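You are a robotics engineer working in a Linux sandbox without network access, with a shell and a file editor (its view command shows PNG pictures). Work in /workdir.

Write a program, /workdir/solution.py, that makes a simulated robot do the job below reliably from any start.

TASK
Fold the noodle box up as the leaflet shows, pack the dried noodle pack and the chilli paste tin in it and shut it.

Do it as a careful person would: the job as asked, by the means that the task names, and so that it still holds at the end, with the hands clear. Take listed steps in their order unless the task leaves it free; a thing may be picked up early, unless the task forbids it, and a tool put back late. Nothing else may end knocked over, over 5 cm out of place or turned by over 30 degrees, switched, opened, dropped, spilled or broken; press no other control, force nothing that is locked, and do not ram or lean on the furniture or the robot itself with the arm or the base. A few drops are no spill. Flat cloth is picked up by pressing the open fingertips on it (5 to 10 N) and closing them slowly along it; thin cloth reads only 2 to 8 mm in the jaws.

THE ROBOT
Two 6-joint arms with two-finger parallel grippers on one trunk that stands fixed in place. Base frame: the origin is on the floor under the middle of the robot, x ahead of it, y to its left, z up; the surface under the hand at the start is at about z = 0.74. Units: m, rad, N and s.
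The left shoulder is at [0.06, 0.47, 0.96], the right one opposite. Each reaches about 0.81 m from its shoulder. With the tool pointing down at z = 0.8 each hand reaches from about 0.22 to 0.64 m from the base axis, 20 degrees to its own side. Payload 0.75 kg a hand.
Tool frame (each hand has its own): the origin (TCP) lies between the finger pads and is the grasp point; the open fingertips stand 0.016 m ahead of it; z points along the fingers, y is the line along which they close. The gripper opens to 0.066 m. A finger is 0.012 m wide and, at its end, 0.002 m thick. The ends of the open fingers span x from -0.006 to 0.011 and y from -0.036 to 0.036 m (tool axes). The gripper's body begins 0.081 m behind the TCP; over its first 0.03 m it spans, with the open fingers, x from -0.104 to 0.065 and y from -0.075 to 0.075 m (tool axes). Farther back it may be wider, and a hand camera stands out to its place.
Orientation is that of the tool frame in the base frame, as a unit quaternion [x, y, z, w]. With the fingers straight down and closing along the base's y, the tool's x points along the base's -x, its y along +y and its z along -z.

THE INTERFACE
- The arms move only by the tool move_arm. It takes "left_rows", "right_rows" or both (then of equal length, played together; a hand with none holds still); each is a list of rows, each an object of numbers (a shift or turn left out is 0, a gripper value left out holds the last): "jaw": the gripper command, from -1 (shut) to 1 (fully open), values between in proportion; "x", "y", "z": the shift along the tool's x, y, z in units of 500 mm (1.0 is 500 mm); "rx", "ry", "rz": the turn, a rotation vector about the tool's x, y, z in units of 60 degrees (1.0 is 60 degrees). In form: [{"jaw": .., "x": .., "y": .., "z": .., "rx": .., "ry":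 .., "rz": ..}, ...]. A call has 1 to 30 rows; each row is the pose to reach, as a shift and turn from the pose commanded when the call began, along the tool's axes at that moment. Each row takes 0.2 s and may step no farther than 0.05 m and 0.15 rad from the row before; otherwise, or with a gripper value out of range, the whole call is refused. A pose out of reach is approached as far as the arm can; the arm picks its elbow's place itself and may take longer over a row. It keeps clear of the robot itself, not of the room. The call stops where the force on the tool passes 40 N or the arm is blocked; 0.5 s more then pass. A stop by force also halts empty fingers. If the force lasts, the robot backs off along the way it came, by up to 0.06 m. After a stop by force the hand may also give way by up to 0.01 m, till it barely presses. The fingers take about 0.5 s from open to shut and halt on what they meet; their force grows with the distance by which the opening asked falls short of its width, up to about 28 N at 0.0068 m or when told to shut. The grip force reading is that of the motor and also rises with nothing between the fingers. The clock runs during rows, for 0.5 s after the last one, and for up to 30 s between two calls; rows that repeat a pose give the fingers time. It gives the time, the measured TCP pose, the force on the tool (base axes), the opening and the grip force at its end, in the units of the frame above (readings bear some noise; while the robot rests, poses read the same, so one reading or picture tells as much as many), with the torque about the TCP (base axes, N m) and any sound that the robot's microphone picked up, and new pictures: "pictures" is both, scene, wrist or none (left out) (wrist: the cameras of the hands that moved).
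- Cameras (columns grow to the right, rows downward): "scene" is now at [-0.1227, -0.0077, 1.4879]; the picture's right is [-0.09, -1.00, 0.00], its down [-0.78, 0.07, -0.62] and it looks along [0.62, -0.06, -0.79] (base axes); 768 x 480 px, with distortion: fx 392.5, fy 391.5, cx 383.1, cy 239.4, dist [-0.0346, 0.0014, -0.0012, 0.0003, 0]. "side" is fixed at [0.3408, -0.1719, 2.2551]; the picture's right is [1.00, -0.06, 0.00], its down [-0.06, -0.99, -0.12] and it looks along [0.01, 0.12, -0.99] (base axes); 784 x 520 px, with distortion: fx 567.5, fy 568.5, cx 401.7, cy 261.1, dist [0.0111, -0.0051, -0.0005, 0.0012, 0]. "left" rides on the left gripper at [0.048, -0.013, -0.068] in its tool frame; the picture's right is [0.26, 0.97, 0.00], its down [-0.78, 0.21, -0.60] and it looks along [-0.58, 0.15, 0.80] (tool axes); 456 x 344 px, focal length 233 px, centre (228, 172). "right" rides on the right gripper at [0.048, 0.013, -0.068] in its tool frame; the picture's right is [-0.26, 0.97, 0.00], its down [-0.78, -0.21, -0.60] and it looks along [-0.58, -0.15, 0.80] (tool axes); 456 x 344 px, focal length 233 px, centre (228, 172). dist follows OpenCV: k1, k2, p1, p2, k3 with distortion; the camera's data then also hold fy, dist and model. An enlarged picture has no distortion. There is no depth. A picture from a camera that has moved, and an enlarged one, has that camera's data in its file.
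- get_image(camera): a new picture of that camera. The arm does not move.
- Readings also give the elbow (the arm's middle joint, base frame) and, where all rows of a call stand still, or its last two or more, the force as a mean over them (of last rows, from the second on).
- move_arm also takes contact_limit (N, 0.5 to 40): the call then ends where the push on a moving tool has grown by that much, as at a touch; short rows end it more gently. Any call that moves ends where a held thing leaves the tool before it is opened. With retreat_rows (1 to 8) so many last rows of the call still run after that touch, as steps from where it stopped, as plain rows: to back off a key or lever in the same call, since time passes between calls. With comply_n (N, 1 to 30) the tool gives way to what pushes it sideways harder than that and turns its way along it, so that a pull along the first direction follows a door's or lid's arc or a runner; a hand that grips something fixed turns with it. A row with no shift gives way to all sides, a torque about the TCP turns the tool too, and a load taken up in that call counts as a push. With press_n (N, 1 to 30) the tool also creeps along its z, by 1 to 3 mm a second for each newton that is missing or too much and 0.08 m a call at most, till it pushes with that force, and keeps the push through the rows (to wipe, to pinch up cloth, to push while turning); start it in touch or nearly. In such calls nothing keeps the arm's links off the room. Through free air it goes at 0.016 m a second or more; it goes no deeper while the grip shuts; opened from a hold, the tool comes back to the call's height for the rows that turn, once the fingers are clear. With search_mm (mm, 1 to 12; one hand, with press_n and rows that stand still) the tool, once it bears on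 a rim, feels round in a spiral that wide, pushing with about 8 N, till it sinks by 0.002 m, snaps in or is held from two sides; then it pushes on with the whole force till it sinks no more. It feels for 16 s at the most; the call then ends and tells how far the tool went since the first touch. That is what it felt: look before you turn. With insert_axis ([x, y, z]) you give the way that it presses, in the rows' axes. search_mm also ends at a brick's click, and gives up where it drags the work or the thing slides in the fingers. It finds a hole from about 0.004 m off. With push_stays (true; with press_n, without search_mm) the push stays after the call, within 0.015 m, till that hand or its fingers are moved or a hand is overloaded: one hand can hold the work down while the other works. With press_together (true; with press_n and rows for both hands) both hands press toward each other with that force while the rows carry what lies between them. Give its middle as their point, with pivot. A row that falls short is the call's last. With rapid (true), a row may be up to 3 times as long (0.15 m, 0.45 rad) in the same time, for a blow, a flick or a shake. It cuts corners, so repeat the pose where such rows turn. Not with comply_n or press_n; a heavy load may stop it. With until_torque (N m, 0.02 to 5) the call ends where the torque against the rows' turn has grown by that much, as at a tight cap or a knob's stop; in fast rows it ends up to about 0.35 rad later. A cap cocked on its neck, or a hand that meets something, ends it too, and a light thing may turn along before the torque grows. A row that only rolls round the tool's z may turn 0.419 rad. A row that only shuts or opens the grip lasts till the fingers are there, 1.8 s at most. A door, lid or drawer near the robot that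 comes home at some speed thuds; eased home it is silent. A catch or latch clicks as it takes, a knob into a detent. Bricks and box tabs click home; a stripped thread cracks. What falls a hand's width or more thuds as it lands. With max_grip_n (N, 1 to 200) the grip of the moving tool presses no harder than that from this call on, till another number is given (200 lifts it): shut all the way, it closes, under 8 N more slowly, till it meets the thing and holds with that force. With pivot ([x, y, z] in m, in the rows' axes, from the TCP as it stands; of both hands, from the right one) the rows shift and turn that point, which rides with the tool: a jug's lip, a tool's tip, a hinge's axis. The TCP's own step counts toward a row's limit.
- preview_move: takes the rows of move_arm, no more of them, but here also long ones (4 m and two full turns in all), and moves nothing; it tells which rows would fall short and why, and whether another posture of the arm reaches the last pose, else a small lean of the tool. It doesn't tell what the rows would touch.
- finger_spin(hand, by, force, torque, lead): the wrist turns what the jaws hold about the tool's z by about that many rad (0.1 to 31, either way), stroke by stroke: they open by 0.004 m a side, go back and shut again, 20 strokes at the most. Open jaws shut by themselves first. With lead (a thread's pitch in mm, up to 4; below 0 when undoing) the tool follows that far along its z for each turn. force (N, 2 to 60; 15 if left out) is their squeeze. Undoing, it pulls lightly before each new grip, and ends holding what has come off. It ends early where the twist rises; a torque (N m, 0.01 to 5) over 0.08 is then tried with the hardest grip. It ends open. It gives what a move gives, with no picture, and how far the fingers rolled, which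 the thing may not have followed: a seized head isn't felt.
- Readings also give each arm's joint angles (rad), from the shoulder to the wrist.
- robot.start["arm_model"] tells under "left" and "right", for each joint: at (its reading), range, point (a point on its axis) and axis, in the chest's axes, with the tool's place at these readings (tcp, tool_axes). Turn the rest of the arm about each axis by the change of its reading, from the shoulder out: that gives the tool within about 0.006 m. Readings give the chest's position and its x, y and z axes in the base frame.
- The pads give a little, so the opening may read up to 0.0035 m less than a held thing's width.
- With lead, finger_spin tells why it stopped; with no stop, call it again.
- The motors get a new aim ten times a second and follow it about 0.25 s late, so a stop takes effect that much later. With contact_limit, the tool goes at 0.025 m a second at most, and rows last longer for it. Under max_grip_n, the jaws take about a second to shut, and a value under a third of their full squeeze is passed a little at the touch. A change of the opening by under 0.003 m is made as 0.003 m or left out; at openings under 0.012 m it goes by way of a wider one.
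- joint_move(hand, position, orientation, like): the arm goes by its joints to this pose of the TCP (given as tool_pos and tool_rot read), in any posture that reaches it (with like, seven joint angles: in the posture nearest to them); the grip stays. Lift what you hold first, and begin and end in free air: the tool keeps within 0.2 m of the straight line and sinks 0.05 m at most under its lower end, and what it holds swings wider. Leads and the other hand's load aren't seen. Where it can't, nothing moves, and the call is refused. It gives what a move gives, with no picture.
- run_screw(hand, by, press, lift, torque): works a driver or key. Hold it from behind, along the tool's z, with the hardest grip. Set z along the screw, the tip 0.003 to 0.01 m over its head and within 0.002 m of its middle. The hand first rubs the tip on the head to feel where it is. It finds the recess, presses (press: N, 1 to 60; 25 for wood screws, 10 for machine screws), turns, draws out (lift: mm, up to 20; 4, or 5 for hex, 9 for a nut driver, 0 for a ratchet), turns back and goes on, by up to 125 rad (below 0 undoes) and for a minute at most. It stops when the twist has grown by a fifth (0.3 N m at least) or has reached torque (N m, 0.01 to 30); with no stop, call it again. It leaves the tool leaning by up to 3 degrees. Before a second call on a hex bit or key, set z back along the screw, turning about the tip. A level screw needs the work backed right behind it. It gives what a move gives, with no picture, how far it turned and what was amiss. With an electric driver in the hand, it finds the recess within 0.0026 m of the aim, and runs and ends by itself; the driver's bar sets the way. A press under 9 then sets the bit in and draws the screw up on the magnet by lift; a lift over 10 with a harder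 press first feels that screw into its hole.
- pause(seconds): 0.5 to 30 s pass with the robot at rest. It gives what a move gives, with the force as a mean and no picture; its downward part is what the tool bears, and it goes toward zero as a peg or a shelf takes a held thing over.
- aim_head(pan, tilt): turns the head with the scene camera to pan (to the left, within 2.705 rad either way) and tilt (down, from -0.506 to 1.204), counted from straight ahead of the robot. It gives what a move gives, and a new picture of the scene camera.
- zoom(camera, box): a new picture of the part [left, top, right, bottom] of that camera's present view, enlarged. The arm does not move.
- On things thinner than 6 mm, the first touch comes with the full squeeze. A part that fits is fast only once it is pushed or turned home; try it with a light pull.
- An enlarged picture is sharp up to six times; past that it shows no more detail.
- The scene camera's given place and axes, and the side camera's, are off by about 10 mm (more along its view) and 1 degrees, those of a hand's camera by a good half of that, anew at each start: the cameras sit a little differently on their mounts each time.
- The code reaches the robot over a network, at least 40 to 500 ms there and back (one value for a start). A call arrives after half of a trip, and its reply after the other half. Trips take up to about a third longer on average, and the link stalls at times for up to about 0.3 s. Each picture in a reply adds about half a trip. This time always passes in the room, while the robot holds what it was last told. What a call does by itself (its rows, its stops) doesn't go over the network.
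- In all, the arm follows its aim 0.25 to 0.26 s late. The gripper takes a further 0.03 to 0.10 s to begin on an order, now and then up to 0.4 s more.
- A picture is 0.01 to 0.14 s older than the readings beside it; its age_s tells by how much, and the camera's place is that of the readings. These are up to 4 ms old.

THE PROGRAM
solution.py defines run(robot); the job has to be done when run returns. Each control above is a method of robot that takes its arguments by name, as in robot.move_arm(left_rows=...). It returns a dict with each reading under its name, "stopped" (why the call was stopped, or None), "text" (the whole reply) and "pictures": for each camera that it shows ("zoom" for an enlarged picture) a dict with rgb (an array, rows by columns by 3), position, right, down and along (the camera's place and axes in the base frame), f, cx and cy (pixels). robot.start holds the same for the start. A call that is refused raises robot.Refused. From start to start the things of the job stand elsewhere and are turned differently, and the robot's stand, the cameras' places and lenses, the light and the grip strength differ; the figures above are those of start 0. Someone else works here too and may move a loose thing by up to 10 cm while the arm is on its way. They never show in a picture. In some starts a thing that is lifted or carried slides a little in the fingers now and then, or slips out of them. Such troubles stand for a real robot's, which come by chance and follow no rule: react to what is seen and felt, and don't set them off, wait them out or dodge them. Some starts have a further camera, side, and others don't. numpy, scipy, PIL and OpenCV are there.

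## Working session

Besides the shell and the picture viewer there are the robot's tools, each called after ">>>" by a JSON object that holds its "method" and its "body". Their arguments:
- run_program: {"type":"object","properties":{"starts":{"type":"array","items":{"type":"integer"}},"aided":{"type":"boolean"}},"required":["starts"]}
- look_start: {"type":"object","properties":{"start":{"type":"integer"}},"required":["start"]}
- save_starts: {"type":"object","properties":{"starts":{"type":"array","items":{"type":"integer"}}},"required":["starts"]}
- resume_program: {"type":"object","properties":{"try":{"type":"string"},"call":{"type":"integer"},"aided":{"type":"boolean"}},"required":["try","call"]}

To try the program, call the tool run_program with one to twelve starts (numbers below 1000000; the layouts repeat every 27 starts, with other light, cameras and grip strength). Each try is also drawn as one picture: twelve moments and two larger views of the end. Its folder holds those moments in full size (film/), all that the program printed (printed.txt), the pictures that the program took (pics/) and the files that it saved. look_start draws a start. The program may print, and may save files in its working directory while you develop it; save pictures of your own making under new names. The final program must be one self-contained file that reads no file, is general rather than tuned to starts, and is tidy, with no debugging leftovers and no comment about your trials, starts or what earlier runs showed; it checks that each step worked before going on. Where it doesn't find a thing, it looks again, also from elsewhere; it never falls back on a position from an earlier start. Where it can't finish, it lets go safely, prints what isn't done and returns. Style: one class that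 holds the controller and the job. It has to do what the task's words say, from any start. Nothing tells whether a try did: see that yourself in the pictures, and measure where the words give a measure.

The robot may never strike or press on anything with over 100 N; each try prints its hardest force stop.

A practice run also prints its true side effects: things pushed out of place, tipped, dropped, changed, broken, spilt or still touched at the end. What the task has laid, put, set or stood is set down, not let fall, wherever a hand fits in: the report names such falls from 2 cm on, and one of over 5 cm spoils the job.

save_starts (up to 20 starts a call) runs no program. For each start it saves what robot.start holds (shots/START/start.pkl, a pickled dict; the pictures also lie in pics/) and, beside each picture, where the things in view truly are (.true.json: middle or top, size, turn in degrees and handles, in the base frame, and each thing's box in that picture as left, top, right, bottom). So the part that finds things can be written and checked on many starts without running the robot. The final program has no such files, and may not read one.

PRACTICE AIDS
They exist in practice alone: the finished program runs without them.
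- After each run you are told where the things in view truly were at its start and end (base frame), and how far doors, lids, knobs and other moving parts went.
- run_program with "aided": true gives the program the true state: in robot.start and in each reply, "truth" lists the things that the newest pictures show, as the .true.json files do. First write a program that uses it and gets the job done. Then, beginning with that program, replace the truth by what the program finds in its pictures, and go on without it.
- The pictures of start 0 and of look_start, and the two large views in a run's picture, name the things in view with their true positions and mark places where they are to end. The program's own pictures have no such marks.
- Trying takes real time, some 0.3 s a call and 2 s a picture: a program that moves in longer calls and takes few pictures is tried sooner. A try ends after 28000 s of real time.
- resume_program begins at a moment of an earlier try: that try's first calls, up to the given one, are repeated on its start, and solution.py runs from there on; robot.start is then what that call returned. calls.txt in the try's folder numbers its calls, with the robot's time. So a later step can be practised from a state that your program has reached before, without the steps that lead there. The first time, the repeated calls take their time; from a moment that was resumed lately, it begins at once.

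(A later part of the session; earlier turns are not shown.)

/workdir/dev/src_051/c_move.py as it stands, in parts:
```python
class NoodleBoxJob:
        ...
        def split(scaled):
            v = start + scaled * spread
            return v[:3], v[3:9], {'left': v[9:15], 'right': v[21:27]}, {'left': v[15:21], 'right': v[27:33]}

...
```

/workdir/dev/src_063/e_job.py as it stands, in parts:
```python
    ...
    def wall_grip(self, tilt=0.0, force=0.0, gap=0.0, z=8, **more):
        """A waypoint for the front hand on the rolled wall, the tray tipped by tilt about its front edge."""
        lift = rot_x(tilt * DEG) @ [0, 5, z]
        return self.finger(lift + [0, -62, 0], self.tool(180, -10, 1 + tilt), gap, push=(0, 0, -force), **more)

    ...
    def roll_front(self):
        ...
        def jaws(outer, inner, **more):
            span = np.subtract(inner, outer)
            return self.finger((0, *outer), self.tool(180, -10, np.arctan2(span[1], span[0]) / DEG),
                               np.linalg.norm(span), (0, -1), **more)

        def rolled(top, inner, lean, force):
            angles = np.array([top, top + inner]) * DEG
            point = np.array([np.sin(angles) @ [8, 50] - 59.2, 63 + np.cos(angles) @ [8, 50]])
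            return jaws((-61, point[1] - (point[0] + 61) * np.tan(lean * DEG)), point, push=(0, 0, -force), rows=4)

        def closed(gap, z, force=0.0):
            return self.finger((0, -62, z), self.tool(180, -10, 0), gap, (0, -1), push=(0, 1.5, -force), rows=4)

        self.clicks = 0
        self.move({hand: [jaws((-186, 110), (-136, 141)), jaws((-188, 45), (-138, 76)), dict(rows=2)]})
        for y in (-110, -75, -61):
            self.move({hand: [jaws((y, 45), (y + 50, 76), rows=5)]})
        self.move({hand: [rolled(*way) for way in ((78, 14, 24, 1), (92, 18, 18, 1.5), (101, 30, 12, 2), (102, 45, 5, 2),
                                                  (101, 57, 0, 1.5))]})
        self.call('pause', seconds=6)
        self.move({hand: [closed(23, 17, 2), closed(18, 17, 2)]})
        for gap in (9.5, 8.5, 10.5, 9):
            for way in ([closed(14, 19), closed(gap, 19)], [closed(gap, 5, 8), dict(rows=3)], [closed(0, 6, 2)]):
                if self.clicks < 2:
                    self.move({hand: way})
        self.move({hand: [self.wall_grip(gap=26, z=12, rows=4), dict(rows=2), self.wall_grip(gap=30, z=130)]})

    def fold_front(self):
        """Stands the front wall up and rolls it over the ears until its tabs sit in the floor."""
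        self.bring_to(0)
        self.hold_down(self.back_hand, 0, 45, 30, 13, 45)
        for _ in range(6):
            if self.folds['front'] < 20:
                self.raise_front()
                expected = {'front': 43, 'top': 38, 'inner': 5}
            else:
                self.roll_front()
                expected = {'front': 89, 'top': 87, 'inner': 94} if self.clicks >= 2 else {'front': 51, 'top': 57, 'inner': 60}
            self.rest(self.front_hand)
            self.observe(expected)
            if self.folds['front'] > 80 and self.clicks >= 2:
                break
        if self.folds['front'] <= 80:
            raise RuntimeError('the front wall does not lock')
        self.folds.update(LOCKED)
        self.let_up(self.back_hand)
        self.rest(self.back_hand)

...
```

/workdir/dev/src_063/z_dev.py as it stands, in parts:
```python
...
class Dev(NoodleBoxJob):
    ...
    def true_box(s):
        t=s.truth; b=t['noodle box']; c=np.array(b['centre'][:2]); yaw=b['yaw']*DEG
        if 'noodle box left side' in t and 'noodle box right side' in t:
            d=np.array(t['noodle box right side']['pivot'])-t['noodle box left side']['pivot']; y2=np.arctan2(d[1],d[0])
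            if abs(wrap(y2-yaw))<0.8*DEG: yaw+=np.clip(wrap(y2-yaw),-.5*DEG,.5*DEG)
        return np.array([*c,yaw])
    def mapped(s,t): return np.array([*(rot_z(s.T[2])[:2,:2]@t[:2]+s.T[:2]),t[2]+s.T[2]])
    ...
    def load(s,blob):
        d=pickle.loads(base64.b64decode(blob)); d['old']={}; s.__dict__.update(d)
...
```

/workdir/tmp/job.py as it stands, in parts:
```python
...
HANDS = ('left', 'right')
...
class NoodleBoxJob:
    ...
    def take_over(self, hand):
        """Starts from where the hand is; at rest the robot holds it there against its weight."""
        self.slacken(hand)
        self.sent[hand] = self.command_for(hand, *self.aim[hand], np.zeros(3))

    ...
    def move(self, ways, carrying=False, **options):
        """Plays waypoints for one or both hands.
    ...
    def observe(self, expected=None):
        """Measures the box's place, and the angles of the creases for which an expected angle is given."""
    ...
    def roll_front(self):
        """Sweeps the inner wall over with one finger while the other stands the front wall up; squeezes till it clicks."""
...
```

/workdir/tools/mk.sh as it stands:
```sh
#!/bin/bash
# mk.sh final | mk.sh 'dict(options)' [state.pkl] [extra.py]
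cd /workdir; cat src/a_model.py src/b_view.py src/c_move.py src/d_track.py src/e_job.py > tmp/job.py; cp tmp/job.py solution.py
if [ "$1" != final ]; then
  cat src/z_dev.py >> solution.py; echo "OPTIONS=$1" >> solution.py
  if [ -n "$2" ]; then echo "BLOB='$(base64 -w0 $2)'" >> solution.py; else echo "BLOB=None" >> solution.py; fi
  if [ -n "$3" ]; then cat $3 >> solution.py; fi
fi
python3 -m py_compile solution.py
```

```bash
cd /workdir && sed -n 60,105p src/z_dev.py; tools/mk.sh 'dict(use_truth=False)' ''; grep -h "heard" runs/064_start1*/log.txt | sed 's/TXT [0-9]*//; s/[0-9.]\+ s/N s/g' | sort | uniq -c | sort -rn | head -12
```

```text
        before=s.box.copy(); prior=dict(s.folds); f=sys._getframe(1); t0=time.process_time()
        if s.use_truth:
            s.folds.update(expected or {}); s.look_at(s.card_corners(),0.04)
        else:
            try: super().observe(expected)
            except RuntimeError: s.log(f"[{s.n}] OBS FAILED {f.f_code.co_name}:{f.f_lineno}",s.quality,expected); raise
        t=f"[{s.n}] OBS {f.f_code.co_name}:{f.f_lineno} {time.process_time()-t0:.1f}s"
        if s.truth:
            b=s.mapped(s.true_box()); A={k:s.now(k) for k in NAMES}; v=copy.copy(s.last_view); v.image=v.warmth=v.light=v.hidden=None
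            s.records.append(dict(zoom=s.zooms,n=s.n,view=v.__dict__,before=before,prior=prior,expected=expected,box=b,folds=A,mirror=s.mirror,white=s.white,tag=f.f_code.co_name,tilt=s.truth['noodle box']['tilt']))
            pickle.dump(s.records,open('records.pkl','wb'))
            if s.use_truth:
                s.box=b; s.folds.update({k:A[k] for k in expected or {}})
            d=s.local(np.array([*b[:2],TABLE_Z])); t+=f" err {d[0]:.1f} {d[1]:.1f} {wrap(b[2]-s.box[2])/DEG:.1f} "+' '.join(f"{SHORT[k]}={s.folds[k]:.0f}({A[k]:.0f})" for k in expected or {})
        else: t+=' '+' '.join(f"{SHORT[k]}={s.folds[k]:.0f}" for k in expected or {})
        s.log(t,f"moved {np.linalg.norm((s.box-before)[:2])*1000:.0f}",'q%.2f'%getattr(s,'quality',0))
    def item_error(s,item,p):
        if p is None or item.name not in s.truth: return p
        t=s.truth[item.name]; q=s.mapped(np.array([*t['centre'][:2],t['yaw']*DEG]))
        return f"at {s.local(on_table(p))[:2].round(0)} err {((p-q)[:2]*1000).round(1)} {wrap(2*(p[2]-q[2]))/2/DEG*(item is PACK):.1f} z {t['centre'][2]} tilt {t['tilt']}"
    def find_item(s,item):
        p=super().find_item(item); s.log(f'[{s.n}] find',item.name,s.item_error(item,p)); return p
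    def spot_near(s,view,item,place,lifted=0.0):
        p=super().spot_near(view,item,place,lifted); s.log(f'[{s.n}] close',item.name,s.item_error(item,p),'held %s'%((p-place)[:2]*1000).round(0) if lifted and p is not None else ''); return p
    def stages(s):
        def wrapped(i,name,f):
            def g():
                s.log(f'[{s.n}] STAGE {i} {name}'); s.save(i); f()
                if s.truth and i in(7,): print(f'[{s.n}]',i,' '.join(f"{SHORT[k]}={s.now(k):.0f}" for k in {3:['side+','side-'],5:['side+','side-','front ear+','front ear-','back ear+','back ear-'],6:['front','top','inner'],7:['back','lid','tongue'],10:list(SHORT)}[i]))
            return g
        return [(n,wrapped(i,n,f),c) for i,(n,f,c) in enumerate(super().stages()) if s.first<=i<=s.last]
    def recover(s,c):
        s.log('RECOVER',sys.exc_info()[1]); super().recover(c)
        if s.once: raise KeyboardInterrupt
    def save(s,name):
        if s.scene is None: return
        d={k:v for k,v in s.__dict__.items() if k not in ('robot','reading','logf','records','last_view','zooms','first','last','use_truth','once','plan','frame_up','now_doing')}
        v=copy.copy(s.scene); v.image=np.zeros(v.image.shape[:2]+(0,)); v.warmth=v.light=v.hidden=None; d['scene']=v
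        pickle.dump(d,open(f'state_{name}_{s.n}.pkl','wb'))
    def load(s,blob):
        d=pickle.loads(base64.b64decode(blob)); d['old']={}; s.__dict__.update(d)
def run(robot):
    s=Dev(robot)
    if BLOB: s.load(BLOB)
    s.__dict__.update(OPTIONS)
    with suppress(KeyboardInterrupt): s.run()
     12     heard: click, click
```

>>> {"method": "run_program", "body": {"starts": [179], "aided": true}}

```text
start 179: the program ran to its end; ended at 831 s after 351 calls; force stops 0; side effects: none; picture: runs/067_start179/film.png
truly, at the start (base frame, m): noodle box middle [0.35, 0.146, 0.741], turned -164.0 degrees; dried noodle pack middle [0.437, 0.378, 0.749], turned -57.0 degrees; noodle box inside top [0.351, 0.143, 0.742], turned -164.0 degrees; chilli paste tin middle [0.345, -0.393, 0.748], turned -145.0 degrees; noodle box lid middle [0.402, -0.03, 0.741], turned to 0.0 degrees (shut 90.0, open 0.0); noodle box lid tongue middle [0.422, -0.098, 0.741], turned to 0.0 degrees (shut 90.0, open 0.0); noodle box left front ear middle [0.442, 0.263, 0.741], turned to -0.0 degrees (shut 90.0, open 0.0); noodle box back wall middle [0.376, 0.056, 0.741], turned to -0.0 degrees (shut 90.0, open 0.0); noodle box right back ear middle [0.247, 0.038, 0.741], turned to 0.0 degrees (shut 90.0, open 0.0); noodle box wall top middle [0.314, 0.268, 0.741], turned to -0.0 degrees (shut 90.0, open 0.0); noodle box front wall middle [0.324, 0.235, 0.741], turned to -0.0 degrees (shut 90.0, open 0.0); noodle box inner wall middle [0.304, 0.301, 0.741], turned to -0.0 degrees (shut 90.0, open 0.0); noodle box left side middle [0.467, 0.181, 0.741], turned to 0.0 degrees (shut 90.0, open 0.0); noodle box right side middle [0.233, 0.112, 0.741], turned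 to 0.0 degrees (shut 90.0, open 0.0); noodle box left back ear middle [0.495, 0.111, 0.741], turned to 0.0 degrees (shut 90.0, open 0.0); noodle box right front ear middle [0.209, 0.194, 0.741], turned to -0.0 degrees (shut 90.0, open 0.0)
truly, at the end (base frame, m): noodle box middle [0.412, 0.016, 0.741], turned 179.0 degrees; dried noodle pack middle [0.411, -0.017, 0.751], turned 179.0 degrees; noodle box inside top [0.412, 0.013, 0.742], turned 179.0 degrees; chilli paste tin middle [0.388, 0.041, 0.75], turned 109.0 degrees; noodle box wall top middle [0.413, 0.074, 0.803], turned to 90.9 degrees (shut 90.0, open 0.0); noodle box lid tongue middle [0.413, 0.074, 0.793], turned to 81.6 degrees (shut 90.0, open 0.0); noodle box right front ear middle [0.349, 0.076, 0.772], turned to 89.5 degrees (shut 90.0, open 0.0); noodle box front wall middle [0.413, 0.078, 0.772], turned to 89.2 degrees (shut 90.0, open 0.0); noodle box inner wall middle [0.413, 0.07, 0.772], turned to 90.3 degrees (shut 90.0, open 0.0); noodle box left front ear middle [0.477, 0.074, 0.772], turned to 89.5 degrees (shut 90.0, open 0.0); noodle box right back ear middle [0.335, -0.041, 0.779], turned to 89.9 degrees (shut 90.0, open 0.0)
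truly, parts that move: noodle box lid turns from 90 (shut) to 0 (open) degrees: 0 at the start, -0.4 to 89.9 on the way, 89.9 at the end; noodle box lid tongue turns from 90 (shut) to 0 (open) degrees: 0 at the start, 0 to 115.7 on the way, 81.6 at the end; noodle box left front ear turns from 90 (shut) to 0 (open) degrees: -0 at the start, -18.1 to 149.8 on the way, 89.5 at the end; noodle box back wall turns from 90 (shut) to 0 (open) degrees: -0 at the start, -0.6 to 90.5 on the way, 90.3 at the end; noodle box right back ear turns from 90 (shut) to 0 (open) degrees: 0 at the start, -0.4 to 145.4 on the way, 89.9 at the end; noodle box wall top turns from 90 (shut) to 0 (open) degrees: -0 at the start, -0 to 101.9 on the way, 90.9 at the end; noodle box front wall turns from 90 (shut) to 0 (open) degrees: -0 at the start, -0.1 to 90.4 on the way, 89.2 at the end; noodle box inner wall turns from 90 (shut) to 0 (open) degrees: -0 at the start, -0.1 to 105 on the way, 90.3 at the end
[286] 7 BW=43 LID=1 TG=68
The box is folded, packed and shut.
```

```bash
cd /workdir && grep -A14 -m1 "roll_front" runs/067_start179/log.txt | cut -c1-190; grep -h -B1 -A1 "heard" runs/064_start1*/log.txt | grep -v "^--" | grep -v TXT | awk '{print $2}' | sort | uniq -c; cat > solution.py <<'E'
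import numpy as np
def show(r):
    for l in r['text'].split('\n'):
        if l.startswith(('left_tool_pos','left_contact','left_grip','left_grasp','heard','stopped','clock')): print(l[:200])
    for t in r.get('truth') or []:
        if t['name'] in ('noodle box','noodle box inner wall','noodle box wall top','noodle box front wall'): print(t['name'],t['centre'],t.get('yaw'),t.get('tilt'),t.get('now'))
def run(robot):
    show(robot.start)
    r=robot.get_image(camera='left'); r=robot.get_image(camera='scene'); show(r)
E
```

```text
[242] roll_front:1179 l -4 -166 60.2 e 1 -2 -1 g59 |box 0 -1 -0.1  F 4 19
[243] roll_front:1181 l -8 -88 63.2 e -2 -2 2 g59 |box 0 -1 -0.1 FW=71 WT=63 IW=8 F 9 19
[244] roll_front:1181 l -8 -52 63.6 e -2 -2 2 g59 |box 0 -1 -0.1 F-=90 F+=92 FW=90 WT=61 F 11 18
[245] roll_front:1181 l -8 -38 62.9 e -3 -2 2 g59 |box 0 -1 -0.1 WT=66 IW=10 F 11 19
[246] roll_front:1182 l -7 -48 16.2 e -2 -1 0 g28 |box -1 0 -0.6 S+=90 F+=90 WT=102 IW=56 F 12 20
   TXT 248 stopped in row 8 (left hand): the held thing left the tool; the commanded pose is now the measured one
[249] roll_front:1185 l -4 -54 15.6 e 2 -1 -2 g18 |box -1 0 -0.7 S+=88 FW=86 WT=86 IW=86 F 5 22
   TXT 250 stopped in row 6 (left hand): the held thing left the tool; the commanded pose is now the measured one
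[251] roll_front:1189 l -6 -58 15.1 e -1 -1 -5 g8 |box -3 1 -1.4 WT=80 IW=103 F 16 23
[252] roll_front:1189 l -4 -57 3.2 e 1 1 -3 g8 |box -3 1 -1.4  F 18 22
[253] roll_front:1189 l -3 -58 3.7 e 2 4 -3 g6 |box -3 0 -1.0 FW=88 WT=78 IW=105 F 18 22
[254] roll_front:1189 l 1 -57 10.6 e 7 1 -9 g9 |box -3 1 -1.0 FW=90 WT=80 IW=101 F 13 24
   TXT 255 heard: click, click
[255] roll_front:1189 l 1 -57 3.2 e 7 1 -3 g9 |box -3 1 -1.0 WT=86 IW=95 F 18 23
[256] roll_front:1190 l -5 -56 124.5 e 0 1 -6 g30 |box -4 1 -1.4  F 5 24
     19 roll_front:1189
```

>>> {"method": "resume_program", "body": {"try": "066_start179", "call": 260, "aided": true}}

```text
start 179: the program ran to its end; ended at 605 s after 2 calls; force stops 0; side effects: noodle box is still touched; noodle box front is still touched; noodle box inner is still touched; picture: runs/068_start179/film.png
truly, at the start (base frame, m): noodle box middle [0.35, 0.146, 0.741], turned -164.0 degrees; dried noodle pack middle [0.437, 0.378, 0.749], turned -57.0 degrees; noodle box inside top [0.351, 0.143, 0.742], turned -164.0 degrees; chilli paste tin middle [0.345, -0.393, 0.748], turned -145.0 degrees; noodle box lid middle [0.402, -0.03, 0.741], turned to 0.0 degrees (shut 90.0, open 0.0); noodle box lid tongue middle [0.422, -0.098, 0.741], turned to 0.0 degrees (shut 90.0, open 0.0); noodle box left front ear middle [0.442, 0.263, 0.741], turned to -0.0 degrees (shut 90.0, open 0.0); noodle box back wall middle [0.376, 0.056, 0.741], turned to -0.0 degrees (shut 90.0, open 0.0); noodle box right back ear middle [0.247, 0.038, 0.741], turned to 0.0 degrees (shut 90.0, open 0.0); noodle box wall top middle [0.314, 0.268, 0.741], turned to -0.0 degrees (shut 90.0, open 0.0); noodle box front wall middle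 [0.324, 0.235, 0.741], turned to -0.0 degrees (shut 90.0, open 0.0); noodle box inner wall middle [0.304, 0.301, 0.741], turned to -0.0 degrees (shut 90.0, open 0.0); noodle box left side middle [0.467, 0.181, 0.741], turned to 0.0 degrees (shut 90.0, open 0.0); noodle box right side middle [0.233, 0.112, 0.741], turned to 0.0 degrees (shut 90.0, open 0.0); noodle box left back ear middle [0.495, 0.111, 0.741], turned to 0.0 degrees (shut 90.0, open 0.0); noodle box right front ear middle [0.209, 0.194, 0.741], turned to -0.0 degrees (shut 90.0, open 0.0)
truly, at the end (base frame, m): noodle box middle [0.42, 0.0, 0.741], turned 180.0 degrees; dried noodle pack middle [0.42, 0.438, 0.749], turned 0.0 degrees; noodle box inside top [0.42, -0.002, 0.742], turned 180.0 degrees; chilli paste tin middle [0.345, -0.393, 0.748], turned -145.0 degrees; noodle box inner wall middle [0.421, 0.056, 0.774], turned to 101.4 degrees (shut 90.0, open 0.0); noodle box front wall middle [0.421, 0.063, 0.772], turned to 86.7 degrees (shut 90.0, open 0.0); noodle box wall top middle [0.421, 0.061, 0.804], turned to 79.8 degrees (shut 90.0, open 0.0); noodle box back wall middle [0.419, -0.093, 0.741], turned to 0.2 degrees (shut 90.0, open 0.0); noodle box left front ear middle [0.485, 0.059, 0.772], turned to 89.4 degrees (shut 90.0, open 0.0); noodle box right front ear middle [0.356, 0.06, 0.772], turned to 89.4 degrees (shut 90.0, open 0.0); noodle box right back ear middle [0.344, -0.06, 0.779], turned to 83.2 degrees (shut 90.0, open 0.0); noodle box left back ear middle [0.495, -0.06, 0.779], turned to 88.5 degrees (shut 90.0, open 0.0); noodle box left side middle [0.512, 0.0, 0.772], turned to 89.3 degrees (shut 90.0, open 0.0); noodle box right side middle [0.329, 0.001, 0.772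], turned to 88.8 degrees (shut 90.0, open 0.0); noodle box lid middle [0.419, -0.184, 0.741], turned to -0.1 degrees (shut 90.0, open 0.0); noodle box lid tongue middle [0.418, -0.254, 0.741], turned to 1.0 degrees (shut 90.0, open 0.0)
truly, parts that move: noodle box lid turns from 90 (shut) to 0 (open) degrees: 0 at the start, -0.1 to 0.1 on the way, -0.1 at the end; noodle box lid tongue turns from 90 (shut) to 0 (open) degrees: 0 at the start, 0 to 1.2 on the way, 1 at the end; noodle box left front ear turns from 90 (shut) to 0 (open) degrees: -0 at the start, -16.2 to 150.1 on the way, 89.4 at the end; noodle box back wall turns from 90 (shut) to 0 (open) degrees: -0 at the start, -0.6 to 0.5 on the way, 0.2 at the end; noodle box right back ear turns from 90 (shut) to 0 (open) degrees: 0 at the start, -0.4 to 141.6 on the way, 83.2 at the end; noodle box wall top turns from 90 (shut) to 0 (open) degrees: -0 at the start, -0 to 102 on the way, 79.8 at the end; noodle box front wall turns from 90 (shut) to 0 (open) degrees: -0 at the start, -0.1 to 90.4 on the way, 86.7 at the end; noodle box inner wall turns from 90 (shut) to 0 (open) degrees: -0 at the start, -0.1 to 101.4 on the way, 101.4 at the end
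clock: 604.7
left_tool_pos: [0.4247, 0.0488, 0.776]
left_contact_force: [10.3, -10.0, -3.3]
left_grip_width: 0.0091
left_grasp_force: 1.9
noodle box [0.42, 0.0, 0.741] 180.0 0 None
noodle box inner wall [0.421, 0.056, 0.774] None None 101.4
noodle box front wall [0.421, 0.063, 0.772] None None 86.7
noodle box wall top [0.421, 0.061, 0.804] None None 79.8
noodle box [0.42, 0.0, 0.741] 180.0 0 None
noodle box inner wall [0.421, 0.056, 0.774] None None 101.4
noodle box front wall [0.421, 0.063, 0.772] None None 86.7
noodle box wall top [0.421, 0.061, 0.804] None None 79.8
```

>>> {"method": "resume_program", "body": {"try": "066_start179", "call": 265, "aided": true}}

```text
start 179: the program ran to its end; ended at 614 s after 2 calls; force stops 1, the hardest at 40 N; side effects: noodle box is still touched; picture: runs/069_start179/film.png
truly, at the start (base frame, m): noodle box middle [0.35, 0.146, 0.741], turned -164.0 degrees; dried noodle pack middle [0.437, 0.378, 0.749], turned -57.0 degrees; noodle box inside top [0.351, 0.143, 0.742], turned -164.0 degrees; chilli paste tin middle [0.345, -0.393, 0.748], turned -145.0 degrees; noodle box lid middle [0.402, -0.03, 0.741], turned to 0.0 degrees (shut 90.0, open 0.0); noodle box lid tongue middle [0.422, -0.098, 0.741], turned to 0.0 degrees (shut 90.0, open 0.0); noodle box left front ear middle [0.442, 0.263, 0.741], turned to -0.0 degrees (shut 90.0, open 0.0); noodle box back wall middle [0.376, 0.056, 0.741], turned to -0.0 degrees (shut 90.0, open 0.0); noodle box right back ear middle [0.247, 0.038, 0.741], turned to 0.0 degrees (shut 90.0, open 0.0); noodle box wall top middle [0.314, 0.268, 0.741], turned to -0.0 degrees (shut 90.0, open 0.0); noodle box front wall middle [0.324, 0.235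, 0.741], turned to -0.0 degrees (shut 90.0, open 0.0); noodle box inner wall middle [0.304, 0.301, 0.741], turned to -0.0 degrees (shut 90.0, open 0.0); noodle box left side middle [0.467, 0.181, 0.741], turned to 0.0 degrees (shut 90.0, open 0.0); noodle box right side middle [0.233, 0.112, 0.741], turned to 0.0 degrees (shut 90.0, open 0.0); noodle box left back ear middle [0.495, 0.111, 0.741], turned to 0.0 degrees (shut 90.0, open 0.0); noodle box right front ear middle [0.209, 0.194, 0.741], turned to -0.0 degrees (shut 90.0, open 0.0)
truly, at the end (base frame, m): noodle box middle [0.421, 0.0, 0.741], turned 179.0 degrees; dried noodle pack middle [0.42, 0.438, 0.749], turned 0.0 degrees; noodle box inside top [0.421, -0.003, 0.742], turned 179.0 degrees; chilli paste tin middle [0.345, -0.393, 0.748], turned -145.0 degrees; noodle box front wall middle [0.422, 0.062, 0.772], turned to 89.4 degrees (shut 90.0, open 0.0); noodle box inner wall middle [0.422, 0.054, 0.773], turned to 95.5 degrees (shut 90.0, open 0.0); noodle box wall top middle [0.422, 0.058, 0.803], turned to 85.7 degrees (shut 90.0, open 0.0); noodle box back wall middle [0.42, -0.093, 0.741], turned to 0.2 degrees (shut 90.0, open 0.0); noodle box right front ear middle [0.358, 0.06, 0.772], turned to 89.5 degrees (shut 90.0, open 0.0); noodle box right back ear middle [0.345, -0.06, 0.779], turned to 83.2 degrees (shut 90.0, open 0.0); noodle box left back ear middle [0.496, -0.06, 0.779], turned to 88.5 degrees (shut 90.0, open 0.0); noodle box right side middle [0.33, 0.001, 0.772], turned to 88.9 degrees (shut 90.0, open 0.0); noodle box left side middle [0.513, -0.001, 0.772], turned to 89.2 degrees (shut 90.0, open 0.0); noodle box lid middle [0.419, -0.184, 0.741], turned to -0.3 degrees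 (shut 90.0, open 0.0); noodle box lid tongue middle [0.418, -0.255, 0.741], turned to 1.0 degrees (shut 90.0, open 0.0); leaflet middle [0.73, 0.13, 0.873], turned -82.0 degrees
truly, parts that move: noodle box lid turns from 90 (shut) to 0 (open) degrees: 0 at the start, -0.4 to 0 on the way, -0.3 at the end; noodle box lid tongue turns from 90 (shut) to 0 (open) degrees: 0 at the start, 0 to 1 on the way, 1 at the end; noodle box left front ear turns from 90 (shut) to 0 (open) degrees: -0 at the start, -0 to -0 on the way, -0 at the end; noodle box back wall turns from 90 (shut) to 0 (open) degrees: -0 at the start, -0 to 0.6 on the way, 0.2 at the end; noodle box right back ear turns from 90 (shut) to 0 (open) degrees: 0 at the start, 0 to 83.2 on the way, 83.2 at the end; noodle box wall top turns from 90 (shut) to 0 (open) degrees: -0 at the start, -0 to 85.7 on the way, 85.7 at the end; noodle box front wall turns from 90 (shut) to 0 (open) degrees: -0 at the start, -0 to 89.4 on the way, 89.4 at the end; noodle box inner wall turns from 90 (shut) to 0 (open) degrees: -0 at the start, -0 to 105 on the way, 95.5 at the end
clock: 613.3
left_tool_pos: [0.4162, 0.0516, 0.7606]
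left_contact_force: [-2.1, 2.5, -0.3]
left_grip_width: 0.019
left_grasp_force: 0.0
stopped in row 2 (left hand): the force on the tool passed its limit at 40 N (the readings are from after the stop); the commanded pose is now the measured one
noodle box [0.421, 0.0, 0.741] 179.0 0 None
noodle box front wall [0.422, 0.061, 0.772] None None 89.4
noodle box inner wall [0.422, 0.054, 0.773] None None 95.5
noodle box wall top [0.422, 0.058, 0.803] None None 85.7
noodle box [0.421, 0.0, 0.741] 179.0 0 None
noodle box front wall [0.422, 0.062, 0.772] None None 89.4
noodle box inner wall [0.422, 0.054, 0.773] None None 95.5
noodle box wall top [0.422, 0.058, 0.803] None None 85.7
```

```bash
cd /workdir && ls runs/067_start179/state_* && cat > tmp/release.py <<'E'
def run(robot):
    s=Dev(robot); s.load(BLOB); s.__dict__.update(OPTIONS)
    for t in robot.get_image(camera='scene').get('truth') or []: s.truth[t['name']]=t
    print([l for l in robot.start['text'].split('\n') if l.startswith(('heard','left_contact','left_grip_w','left_tool_pos'))])
    s.box=s.mapped(s.true_box()); real=s.call; move=s.move; n=[0]
    s.call=lambda control,**a: {'stopped':None,'text':''}
    def counted(ways,**o):
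        move(ways,**o); n[0]+=1
        if n[0]==11: s.clicks=2; s.call=real
    s.move=counted
    try: s.roll_front(); print('released without a stop')
    except RuntimeError as e: print('STOP',e)
E
tools/mk.sh 'dict(use_truth=False)' $(ls runs/067_start179/state_6_*.pkl) tmp/release.py
```

```text
runs/067_start179/state_10_332.pkl
runs/067_start179/state_1_82.pkl
runs/067_start179/state_2_99.pkl
runs/067_start179/state_3_140.pkl
runs/067_start179/state_4_167.pkl
runs/067_start179/state_5_186.pkl
runs/067_start179/state_6_213.pkl
runs/067_start179/state_7_260.pkl
runs/067_start179/state_8_286.pkl
runs/067_start179/state_9_313.pkl
```

>>> {"method": "resume_program", "body": {"try": "066_start179", "call": 264, "aided": true}}

```text
start 179: the program ran to its end; ended at 615 s after 2 calls; force stops 0; side effects: noodle box is still touched; picture: runs/070_start179/film.png
truly, at the start (base frame, m): noodle box middle [0.35, 0.146, 0.741], turned -164.0 degrees; dried noodle pack middle [0.437, 0.378, 0.749], turned -57.0 degrees; noodle box inside top [0.351, 0.143, 0.742], turned -164.0 degrees; chilli paste tin middle [0.345, -0.393, 0.748], turned -145.0 degrees; noodle box lid middle [0.402, -0.03, 0.741], turned to 0.0 degrees (shut 90.0, open 0.0); noodle box lid tongue middle [0.422, -0.098, 0.741], turned to 0.0 degrees (shut 90.0, open 0.0); noodle box left front ear middle [0.442, 0.263, 0.741], turned to -0.0 degrees (shut 90.0, open 0.0); noodle box back wall middle [0.376, 0.056, 0.741], turned to -0.0 degrees (shut 90.0, open 0.0); noodle box right back ear middle [0.247, 0.038, 0.741], turned to 0.0 degrees (shut 90.0, open 0.0); noodle box wall top middle [0.314, 0.268, 0.741], turned to -0.0 degrees (shut 90.0, open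 0.0); noodle box front wall middle [0.324, 0.235, 0.741], turned to -0.0 degrees (shut 90.0, open 0.0); noodle box inner wall middle [0.304, 0.301, 0.741], turned to -0.0 degrees (shut 90.0, open 0.0); noodle box left side middle [0.467, 0.181, 0.741], turned to 0.0 degrees (shut 90.0, open 0.0); noodle box right side middle [0.233, 0.112, 0.741], turned to 0.0 degrees (shut 90.0, open 0.0); noodle box left back ear middle [0.495, 0.111, 0.741], turned to 0.0 degrees (shut 90.0, open 0.0); noodle box right front ear middle [0.209, 0.194, 0.741], turned to -0.0 degrees (shut 90.0, open 0.0)
truly, at the end (base frame, m): noodle box middle [0.421, -0.001, 0.741], turned 179.0 degrees; dried noodle pack middle [0.42, 0.438, 0.749], turned 0.0 degrees; noodle box inside top [0.421, -0.004, 0.742], turned 179.0 degrees; chilli paste tin middle [0.345, -0.393, 0.748], turned -145.0 degrees; noodle box back wall middle [0.42, -0.094, 0.741], turned to 0.4 degrees (shut 90.0, open 0.0); noodle box right back ear middle [0.345, -0.06, 0.779], turned to 83.2 degrees (shut 90.0, open 0.0); noodle box left back ear middle [0.496, -0.061, 0.779], turned to 88.5 degrees (shut 90.0, open 0.0); noodle box wall top middle [0.422, 0.057, 0.803], turned to 85.7 degrees (shut 90.0, open 0.0); noodle box right side middle [0.33, 0.0, 0.772], turned to 88.9 degrees (shut 90.0, open 0.0); noodle box left side middle [0.513, -0.002, 0.772], turned to 89.2 degrees (shut 90.0, open 0.0); noodle box inner wall middle [0.422, 0.053, 0.773], turned to 95.4 degrees (shut 90.0, open 0.0); noodle box front wall middle [0.422, 0.061, 0.772], turned to 89.3 degrees (shut 90.0, open 0.0); noodle box lid middle [0.419, -0.185, 0.741], turned to -0.4 degrees (shut 90.0, open 0.0); noodle box lid tongue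 middle [0.418, -0.255, 0.741], turned to 1.0 degrees (shut 90.0, open 0.0); leaflet middle [0.73, 0.13, 0.873], turned -82.0 degrees
truly, parts that move: noodle box lid turns from 90 (shut) to 0 (open) degrees: 0 at the start, -0.4 to 0 on the way, -0.4 at the end; noodle box lid tongue turns from 90 (shut) to 0 (open) degrees: 0 at the start, 0 to 1 on the way, 1 at the end; noodle box left front ear turns from 90 (shut) to 0 (open) degrees: -0 at the start, -0 to -0 on the way, -0 at the end; noodle box back wall turns from 90 (shut) to 0 (open) degrees: -0 at the start, -0 to 0.6 on the way, 0.4 at the end; noodle box right back ear turns from 90 (shut) to 0 (open) degrees: 0 at the start, 0 to 83.2 on the way, 83.2 at the end; noodle box wall top turns from 90 (shut) to 0 (open) degrees: -0 at the start, -0 to 85.7 on the way, 85.7 at the end; noodle box front wall turns from 90 (shut) to 0 (open) degrees: -0 at the start, -0 to 89.4 on the way, 89.3 at the end; noodle box inner wall turns from 90 (shut) to 0 (open) degrees: -0 at the start, -0 to 105 on the way, 95.4 at the end
['left_tool_pos: [0.4156, 0.0475, 0.76]', 'left_contact_force: [1.1, -0.2, 15.7]', 'left_grip_width: 0.0091', 'heard: click, click']
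released without a stop
```

```bash
cd /workdir && python3 - <<'E'
p='src/e_job.py'; s=open(p).read()
a="""        self.clicks = 0
        self.move({hand: [jaws((-186, 110)"""
b="""        if self.folds['front'] <= 80:         # a wall that stays up keeps the tabs that have clicked
            self.clicks = 0
        self.move({hand: [jaws((-186, 110)"""
assert a in s; s=s.replace(a,b)
a="""        self.move({hand: [self.wall_grip(gap=26, z=12, rows=4), dict(rows=2), self.wall_grip(gap=30, z=130)]})
"""
b="""        self.move({hand: [dict(push=[0, 0, 0], rows=3), self.wall_grip(gap=26, z=12, rows=4), dict(rows=2),
                          self.wall_grip(gap=30, z=130)]})
"""
assert a in s; s=s.replace(a,b)
a="""        for _ in range(6):
            if self.folds['front'] < 20:
"""
b="""        for _ in range(6):
            if self.folds['front'] > 80 and self.clicks >= 2:
                break
            if self.folds['front'] < 20:
"""
assert a in s; s=s.replace(a,b)
a="""            self.observe(expected)
            if self.folds['front'] > 80 and self.clicks >= 2:
                break
        if self.folds['front'] <= 80:
"""
b="""            self.observe(expected)
        if self.folds['front'] <= 80:
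"""
assert a in s; s=s.replace(a,b)
open(p,'w').write(s)
E
cat > tmp/inject_release.py <<'E'
_move=Dev.move
def faulty(s,ways,**o):
    f=sys._getframe(1); s.frame_up=f
    if f.f_code.co_name=='roll_front' and s.clicks>=2 and not getattr(s,'injected',0):
        s.injected=1
        h=s.front_hand
        _move(s,{h:[dict(push=[0,0,0],gap=19,rows=2)]})
        for hand in HANDS: s.take_over(hand)
        raise RuntimeError('injected stop while letting go')
    _move(s,ways,**o)
Dev.move=faulty
E
diff <(cat dev/src_063/e_job.py) src/e_job.py; tools/mk.sh 'dict(use_truth=False)' '' tmp/inject_release.py
```

```text
302c302,303
<         self.clicks = 0
---
>         if self.folds['front'] <= 80:         # a wall that stays up keeps the tabs that have clicked
>             self.clicks = 0
314c315,316
<         self.move({hand: [self.wall_grip(gap=26, z=12, rows=4), dict(rows=2), self.wall_grip(gap=30, z=130)]})
---
>         self.move({hand: [dict(push=[0, 0, 0], rows=3), self.wall_grip(gap=26, z=12, rows=4), dict(rows=2),
>                           self.wall_grip(gap=30, z=130)]})
320a323,324
>             if self.folds['front'] > 80 and self.clicks >= 2:
>                 break
329,330d332
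<             if self.folds['front'] > 80 and self.clicks >= 2:
<                 break
```

>>> {"method": "run_program", "body": {"starts": [179,164], "aided": true}}

```text
start 179: the program ran to its end; ended at 871 s after 371 calls; force stops 0; side effects: none; picture: runs/071_start179/film.png
truly, at the start (base frame, m): noodle box middle [0.35, 0.146, 0.741], turned -164.0 degrees; dried noodle pack middle [0.437, 0.378, 0.749], turned -57.0 degrees; noodle box inside top [0.351, 0.143, 0.742], turned -164.0 degrees; chilli paste tin middle [0.345, -0.393, 0.748], turned -145.0 degrees; noodle box lid middle [0.402, -0.03, 0.741], turned to 0.0 degrees (shut 90.0, open 0.0); noodle box lid tongue middle [0.422, -0.098, 0.741], turned to 0.0 degrees (shut 90.0, open 0.0); noodle box left front ear middle [0.442, 0.263, 0.741], turned to -0.0 degrees (shut 90.0, open 0.0); noodle box back wall middle [0.376, 0.056, 0.741], turned to -0.0 degrees (shut 90.0, open 0.0); noodle box right back ear middle [0.247, 0.038, 0.741], turned to 0.0 degrees (shut 90.0, open 0.0); noodle box wall top middle [0.314, 0.268, 0.741], turned to -0.0 degrees (shut 90.0, open 0.0); noodle box front wall middle [0.324, 0.235, 0.741], turned to -0.0 degrees (shut 90.0, open 0.0); noodle box inner wall middle [0.304, 0.301, 0.741], turned to -0.0 degrees (shut 90.0, open 0.0); noodle box left side middle [0.467, 0.181, 0.741], turned to 0.0 degrees (shut 90.0, open 0.0); noodle box right side middle [0.233, 0.112, 0.741], turned to 0.0 degrees (shut 90.0, open 0.0); noodle box left back ear middle [0.495, 0.111, 0.741], turned to 0.0 degrees (shut 90.0, open 0.0); noodle box right front ear middle [0.209, 0.194, 0.741], turned to -0.0 degrees (shut 90.0, open 0.0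)
truly, at the end (base frame, m): noodle box middle [0.41, 0.019, 0.741], turned 179.0 degrees; dried noodle pack middle [0.412, -0.013, 0.751], turned 179.0 degrees; noodle box inside top [0.41, 0.016, 0.742], turned 179.0 degrees; chilli paste tin middle [0.387, 0.045, 0.75], turned 113.0 degrees; noodle box wall top middle [0.411, 0.077, 0.803], turned to 92.2 degrees (shut 90.0, open 0.0); noodle box lid tongue middle [0.411, 0.077, 0.793], turned to 81.6 degrees (shut 90.0, open 0.0); noodle box right front ear middle [0.347, 0.079, 0.772], turned to 89.5 degrees (shut 90.0, open 0.0); noodle box front wall middle [0.411, 0.081, 0.772], turned to 89.1 degrees (shut 90.0, open 0.0); noodle box inner wall middle [0.411, 0.073, 0.772], turned to 88.3 degrees (shut 90.0, open 0.0); noodle box left front ear middle [0.475, 0.077, 0.772], turned to 89.5 degrees (shut 90.0, open 0.0)
truly, parts that move: noodle box lid turns from 90 (shut) to 0 (open) degrees: 0 at the start, -0.1 to 89.9 on the way, 89.9 at the end; noodle box lid tongue turns from 90 (shut) to 0 (open) degrees: 0 at the start, 0 to 113.6 on the way, 81.6 at the end; noodle box left front ear turns from 90 (shut) to 0 (open) degrees: -0 at the start, -15.8 to 149.1 on the way, 89.5 at the end; noodle box back wall turns from 90 (shut) to 0 (open) degrees: -0 at the start, -5.1 to 90.5 on the way, 90.4 at the end; noodle box right back ear turns from 90 (shut) to 0 (open) degrees: 0 at the start, 0 to 145.5 on the way, 90 at the end; noodle box wall top turns from 90 (shut) to 0 (open) degrees: -0 at the start, -0 to 102.2 on the way, 92.2 at the end; noodle box front wall turns from 90 (shut) to 0 (open) degrees: -0 at the start, -0.1 to 90.4 on the way, 89.1 at the end; noodle box inner wall turns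 from 90 (shut) to 0 (open) degrees: -0 at the start, -0.1 to 94.6 on the way, 88.3 at the end
While rolling the front wall over: injected stop while letting go
[308] 7 BW=42 LID=2 TG=66
The box is folded, packed and shut.

start 164: the program ran to its end; ended at 1058 s after 412 calls; force stops 0; side effects: none; picture: runs/071_start164/film.png
truly, at the start (base frame, m): noodle box middle [0.383, -0.01, 0.741], turned -25.0 degrees; dried noodle pack middle [0.356, 0.412, 0.749], turned 54.0 degrees; noodle box inside top [0.385, -0.007, 0.742], turned -25.0 degrees; chilli paste tin middle [0.579, -0.218, 0.748], turned 85.0 degrees; noodle box wall top middle [0.33, -0.125, 0.741], turned to -0.0 degrees (shut 90.0, open 0.0); noodle box inner wall middle [0.315, -0.157, 0.741], turned to -0.0 degrees (shut 90.0, open 0.0); noodle box right front ear middle [0.457, -0.14, 0.741], turned to -0.0 degrees (shut 90.0, open 0.0); noodle box front wall middle [0.344, -0.094, 0.741], turned to -0.0 degrees (shut 90.0, open 0.0); noodle box lid middle [0.461, 0.157, 0.741], turned to 0.0 degrees (shut 90.0, open 0.0); noodle box left back ear middle [0.298, 0.112, 0.741], turned to 0.0 degrees (shut 90.0, open 0.0); noodle box lid tongue middle [0.491, 0.221, 0.741], turned to 0.0 degrees (shut 90.0, open 0.0); noodle box back wall middle [0.423, 0.075, 0.741], turned to -0.0 degrees (shut 90.0, open 0.0); noodle box right side middle [0.494, -0.062, 0.741], turned to 0.0 degrees (shut 90.0, open 0.0); noodle box left side middle [0.273, 0.042, 0.741], turned to 0.0 degrees (shut 90.0, open 0.0); noodle box left front ear middle [0.237, -0.037, 0.741], turned to -0.0 degrees (shut 90.0, open 0.0); noodle box right back ear middle [0.532, 0.003, 0.741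], turned to 0.0 degrees (shut 90.0, open 0.0)
truly, at the end (base frame, m): noodle box middle [0.409, -0.025, 0.741], turned 3.0 degrees; dried noodle pack middle [0.405, 0.002, 0.751], turned -177.0 degrees; noodle box inside top [0.408, -0.022, 0.742], turned 3.0 degrees; chilli paste tin middle [0.38, -0.053, 0.75], turned -138.0 degrees; noodle box wall top middle [0.412, -0.083, 0.803], turned to 89.9 degrees (shut 90.0, open 0.0); noodle box lid tongue middle [0.412, -0.083, 0.793], turned to 81.8 degrees (shut 90.0, open 0.0); noodle box left front ear middle [0.348, -0.087, 0.772], turned to 90.5 degrees (shut 90.0, open 0.0); noodle box front wall middle [0.412, -0.086, 0.772], turned to 89.1 degrees (shut 90.0, open 0.0); noodle box inner wall middle [0.412, -0.079, 0.772], turned to 91.2 degrees (shut 90.0, open 0.0); noodle box right front ear middle [0.476, -0.08, 0.772], turned to 90.5 degrees (shut 90.0, open 0.0)
truly, parts that move: noodle box wall top turns from 90 (shut) to 0 (open) degrees: -0 at the start, -0 to 102.2 on the way, 89.9 at the end; noodle box inner wall turns from 90 (shut) to 0 (open) degrees: -0 at the start, -0.1 to 95.9 on the way, 91.2 at the end; noodle box right front ear turns from 90 (shut) to 0 (open) degrees: -0 at the start, -14.3 to 149 on the way, 90.5 at the end; noodle box front wall turns from 90 (shut) to 0 (open) degrees: -0 at the start, -0.1 to 90.4 on the way, 89.1 at the end; noodle box lid turns from 90 (shut) to 0 (open) degrees: 0 at the start, -0.1 to 89.7 on the way, 89.7 at the end; noodle box left back ear turns from 90 (shut) to 0 (open) degrees: 0 at the start, -0.2 to 144.8 on the way, 90.3 at the end; noodle box lid tongue turns from 90 (shut) to 0 (open) degrees: 0 at the start, 0 to 114 on the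 way, 81.8 at the end; noodle box back wall turns from 90 (shut) to 0 (open) degrees: -0 at the start, -0.6 to 90.5 on the way, 90.4 at the end
While rolling the front wall over: injected stop while letting go
[337] 7 BW=42 LID=3 TG=66
While packing the tin: the chilli paste tin is not where it was seen
The box is folded, packed and shut.
```

```bash
cd /workdir && for s in 179 164; do echo == $s; sed -n '/STAGE 6/,/STAGE 7/p' runs/071_start$s/log.txt | grep -n "OBS\|RECOVER\|heard\|STAGE" | cut -c1-170; done; sed -n '/STAGE 9/,/STAGE 10/p' runs/071_start164/log.txt | grep "find\|close\|RECOVER\|OBS" | cut -c1-170
```

```text
== 179
1:[221] STAGE 6 rolling the front wall over
3:[223] OBS check_unmoved:871 0.2s err 0.9 0.0 -0.0  moved 0 q0.94
6:[226] OBS check_unmoved:871 0.3s err -0.0 0.2 -0.0  moved 0 q0.95
27:[249] OBS fold_front:1208 2.5s err 1.0 -0.6 -0.1 FW=43(44) WT=42(40) IW=1(3) moved 2 q1.00
35:   TXT 258 heard: click, click
39:RECOVER injected stop while letting go
44:[267] OBS recover:1571 2.3s err 0.7 -0.0 -0.1 FW=83(87) WT=42(89) IW=2(92) moved 43 q0.63
45:[267] STAGE 6 rolling the front wall over
47:[269] OBS check_unmoved:871 0.3s err 0.7 -0.1 -0.1  moved 0 q0.81
49:[271] OBS check_unmoved:871 0.3s err 0.9 -0.9 0.2  moved 2 q0.82
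53:[275] OBS bring_to:892 0.4s err 0.4 -3.2 -0.1  moved 4 q0.70
55:[277] OBS check_unmoved:871 0.2s err 0.3 -3.2 -0.1  moved 0 q0.69
58:[280] OBS check_unmoved:871 0.2s err 0.3 -4.1 0.2  moved 1 q0.67
61:[282] STAGE 7 raising the back wall and the lid
== 164
1:[258] STAGE 6 rolling the front wall over
3:[260] OBS check_unmoved:871 0.3s err 0.0 0.2 -0.2  moved 0 q0.94
6:[263] OBS check_unmoved:871 0.2s err -0.2 -0.1 -0.1  moved 1 q0.92
27:[286] OBS fold_front:1208 2.1s err -0.6 0.1 -0.2 FW=43(43) WT=40(35) IW=2(7) moved 2 q0.98
36:   TXT 296 heard: click, click
39:RECOVER injected stop while letting go
44:[304] OBS recover:1571 2.4s err -0.3 0.2 -0.3 FW=89(88) WT=5(86) IW=2(95) moved 11 q0.78
45:[304] STAGE 6 rolling the front wall over
47:[306] OBS check_unmoved:871 0.2s err -0.3 0.2 -0.3  moved 0 q0.77
50:[309] OBS check_unmoved:871 0.2s err -0.6 -0.2 -0.1  moved 1 q0.75
53:[311] STAGE 7 raising the back wall and the lid
[363] find chilli paste tin at [  -4. -416.] err [1. 2.] 0.0 z 0.748 tilt 0
[364] find dried noodle pack at [-7. 27.] err [7.8 0.7] -0.0 z 0.751 tilt 0
[365] find chilli paste tin at [  -4. -416.] err [1. 2.] 0.0 z 0.748 tilt 0
[366] OBS check_unmoved:871 1.6s err 0.4 -0.2 -0.3  moved 0 q0.92
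[368] close chilli paste tin at [  -5. -418.] err [2.  0.5] 0.0 z 0.748 tilt 0 
[371] close chilli paste tin at [  29. -464.] err [8.3 5.3] 0.0 z 0.748 tilt 0 
RECOVER the chilli paste tin is not where it was seen
[375] OBS recover:1571 1.7s err 0.4 -0.2 -0.3 BW=42(42) LID=3(2) moved 0 q0.90
[376] find chilli paste tin at [  35. -468.] err [1.9 1.2] 0.0 z 0.748 tilt 0
[377] find dried noodle pack at [-7. 27.] err [7.8 0.7] -0.0 z 0.751 tilt 0
[378] find chilli paste tin at [  37. -468.] err [0.6 0.8] 0.0 z 0.748 tilt 0
[379] OBS check_unmoved:871 1.7s err 0.4 -0.2 -0.3  moved 0 q0.91
[381] close chilli paste tin at [  35. -469.] err [1.9 0. ] 0.0 z 0.748 tilt 0 
[384] close chilli paste tin at [  35. -469.] err [ 1.9 -0.5] 0.0 z 0.748 tilt 0 
[388] close chilli paste tin at [21. -7.] err [3.3 4.1] -0.0 z 0.846 tilt 1 held [4. 7.]
[392] OBS pack:1546 1.7s err -0.3 0.2 -0.3  moved 6 q0.90
[393] find chilli paste tin at [ 28. -26.] err [ 2.6 -0.5] -0.0 z 0.75 tilt 0
```

```bash
cd /workdir && for s in 179 164; do echo == $s; sed -n '/STAGE 6/,/STAGE 7/p' runs/071_start$s/log.txt | sed -n '/heard/,/OBS recover/p' | cut -c1-170; done
```

```text
== 179
   TXT 258 heard: click, click
   TXT 258 stopped in row 4 (left hand): the held thing left the tool; the commanded pose is now the measured one
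[259] roll_front:1190 l -2 -57 2.9 e 4 1 -3 g9 |box -1 0 -0.9 WT=89 IW=92 F 16 20
[260] roll_front:1191 l -5 -58 5.5 e 1 -0 -0 g19 |box -1 1 -0.6  F 4 21
RECOVER injected stop while letting go
[261] withdraw:618 l -3 -56 49.9 e -5 1 5 g29 |box -1 1 -0.6  F 14 20
[262] withdraw:620 l 2 -59 134.3 e -0 -1 4 g29 |box -1 1 -0.6  F 5 20
[264] withdraw:618 r 10 81 6.8 e 14 11 -29 g40 |box 16 38 -0.9  F 6 8
[265] withdraw:620 r 4 79 98.0 e 9 9 -32 g40 |box 17 39 -0.6  F 6 5
[267] OBS recover:1571 2.3s err 0.7 -0.0 -0.1 FW=83(87) WT=42(89) IW=2(92) moved 43 q0.63
== 164
   TXT 296 heard: click, click
[296] roll_front:1190 r -7 -56 19.0 e -1 1 13 g8 |box -1 1 0.1 F-=92 F+=92 FW=90 F 20 32
[297] roll_front:1191 r -5 -56 6.8 e 0 1 1 g19 |box -1 1 0.1  F 22 4
RECOVER injected stop while letting go
[298] withdraw:618 l 14 78 6.8 e 15 8 -29 g40 |box 8 10 -0.2 F-=90 F+=90 FW=88 BW=0.0 F 8 6
[299] withdraw:620 l 6 81 98.2 e 7 10 -32 g40 |box 7 9 -0.2  F 6 5
[301] withdraw:618 r -2 -55 52.1 e -4 -0 4 g29 |box 7 9 -0.2  F 6 13
[302] withdraw:620 r -3 -55 135.0 e -4 -0 5 g29 |box 7 9 -0.2  F 4 5
[304] OBS recover:1571 2.4s err -0.3 0.2 -0.3 FW=89(88) WT=5(86) IW=2(95) moved 11 q0.78
```

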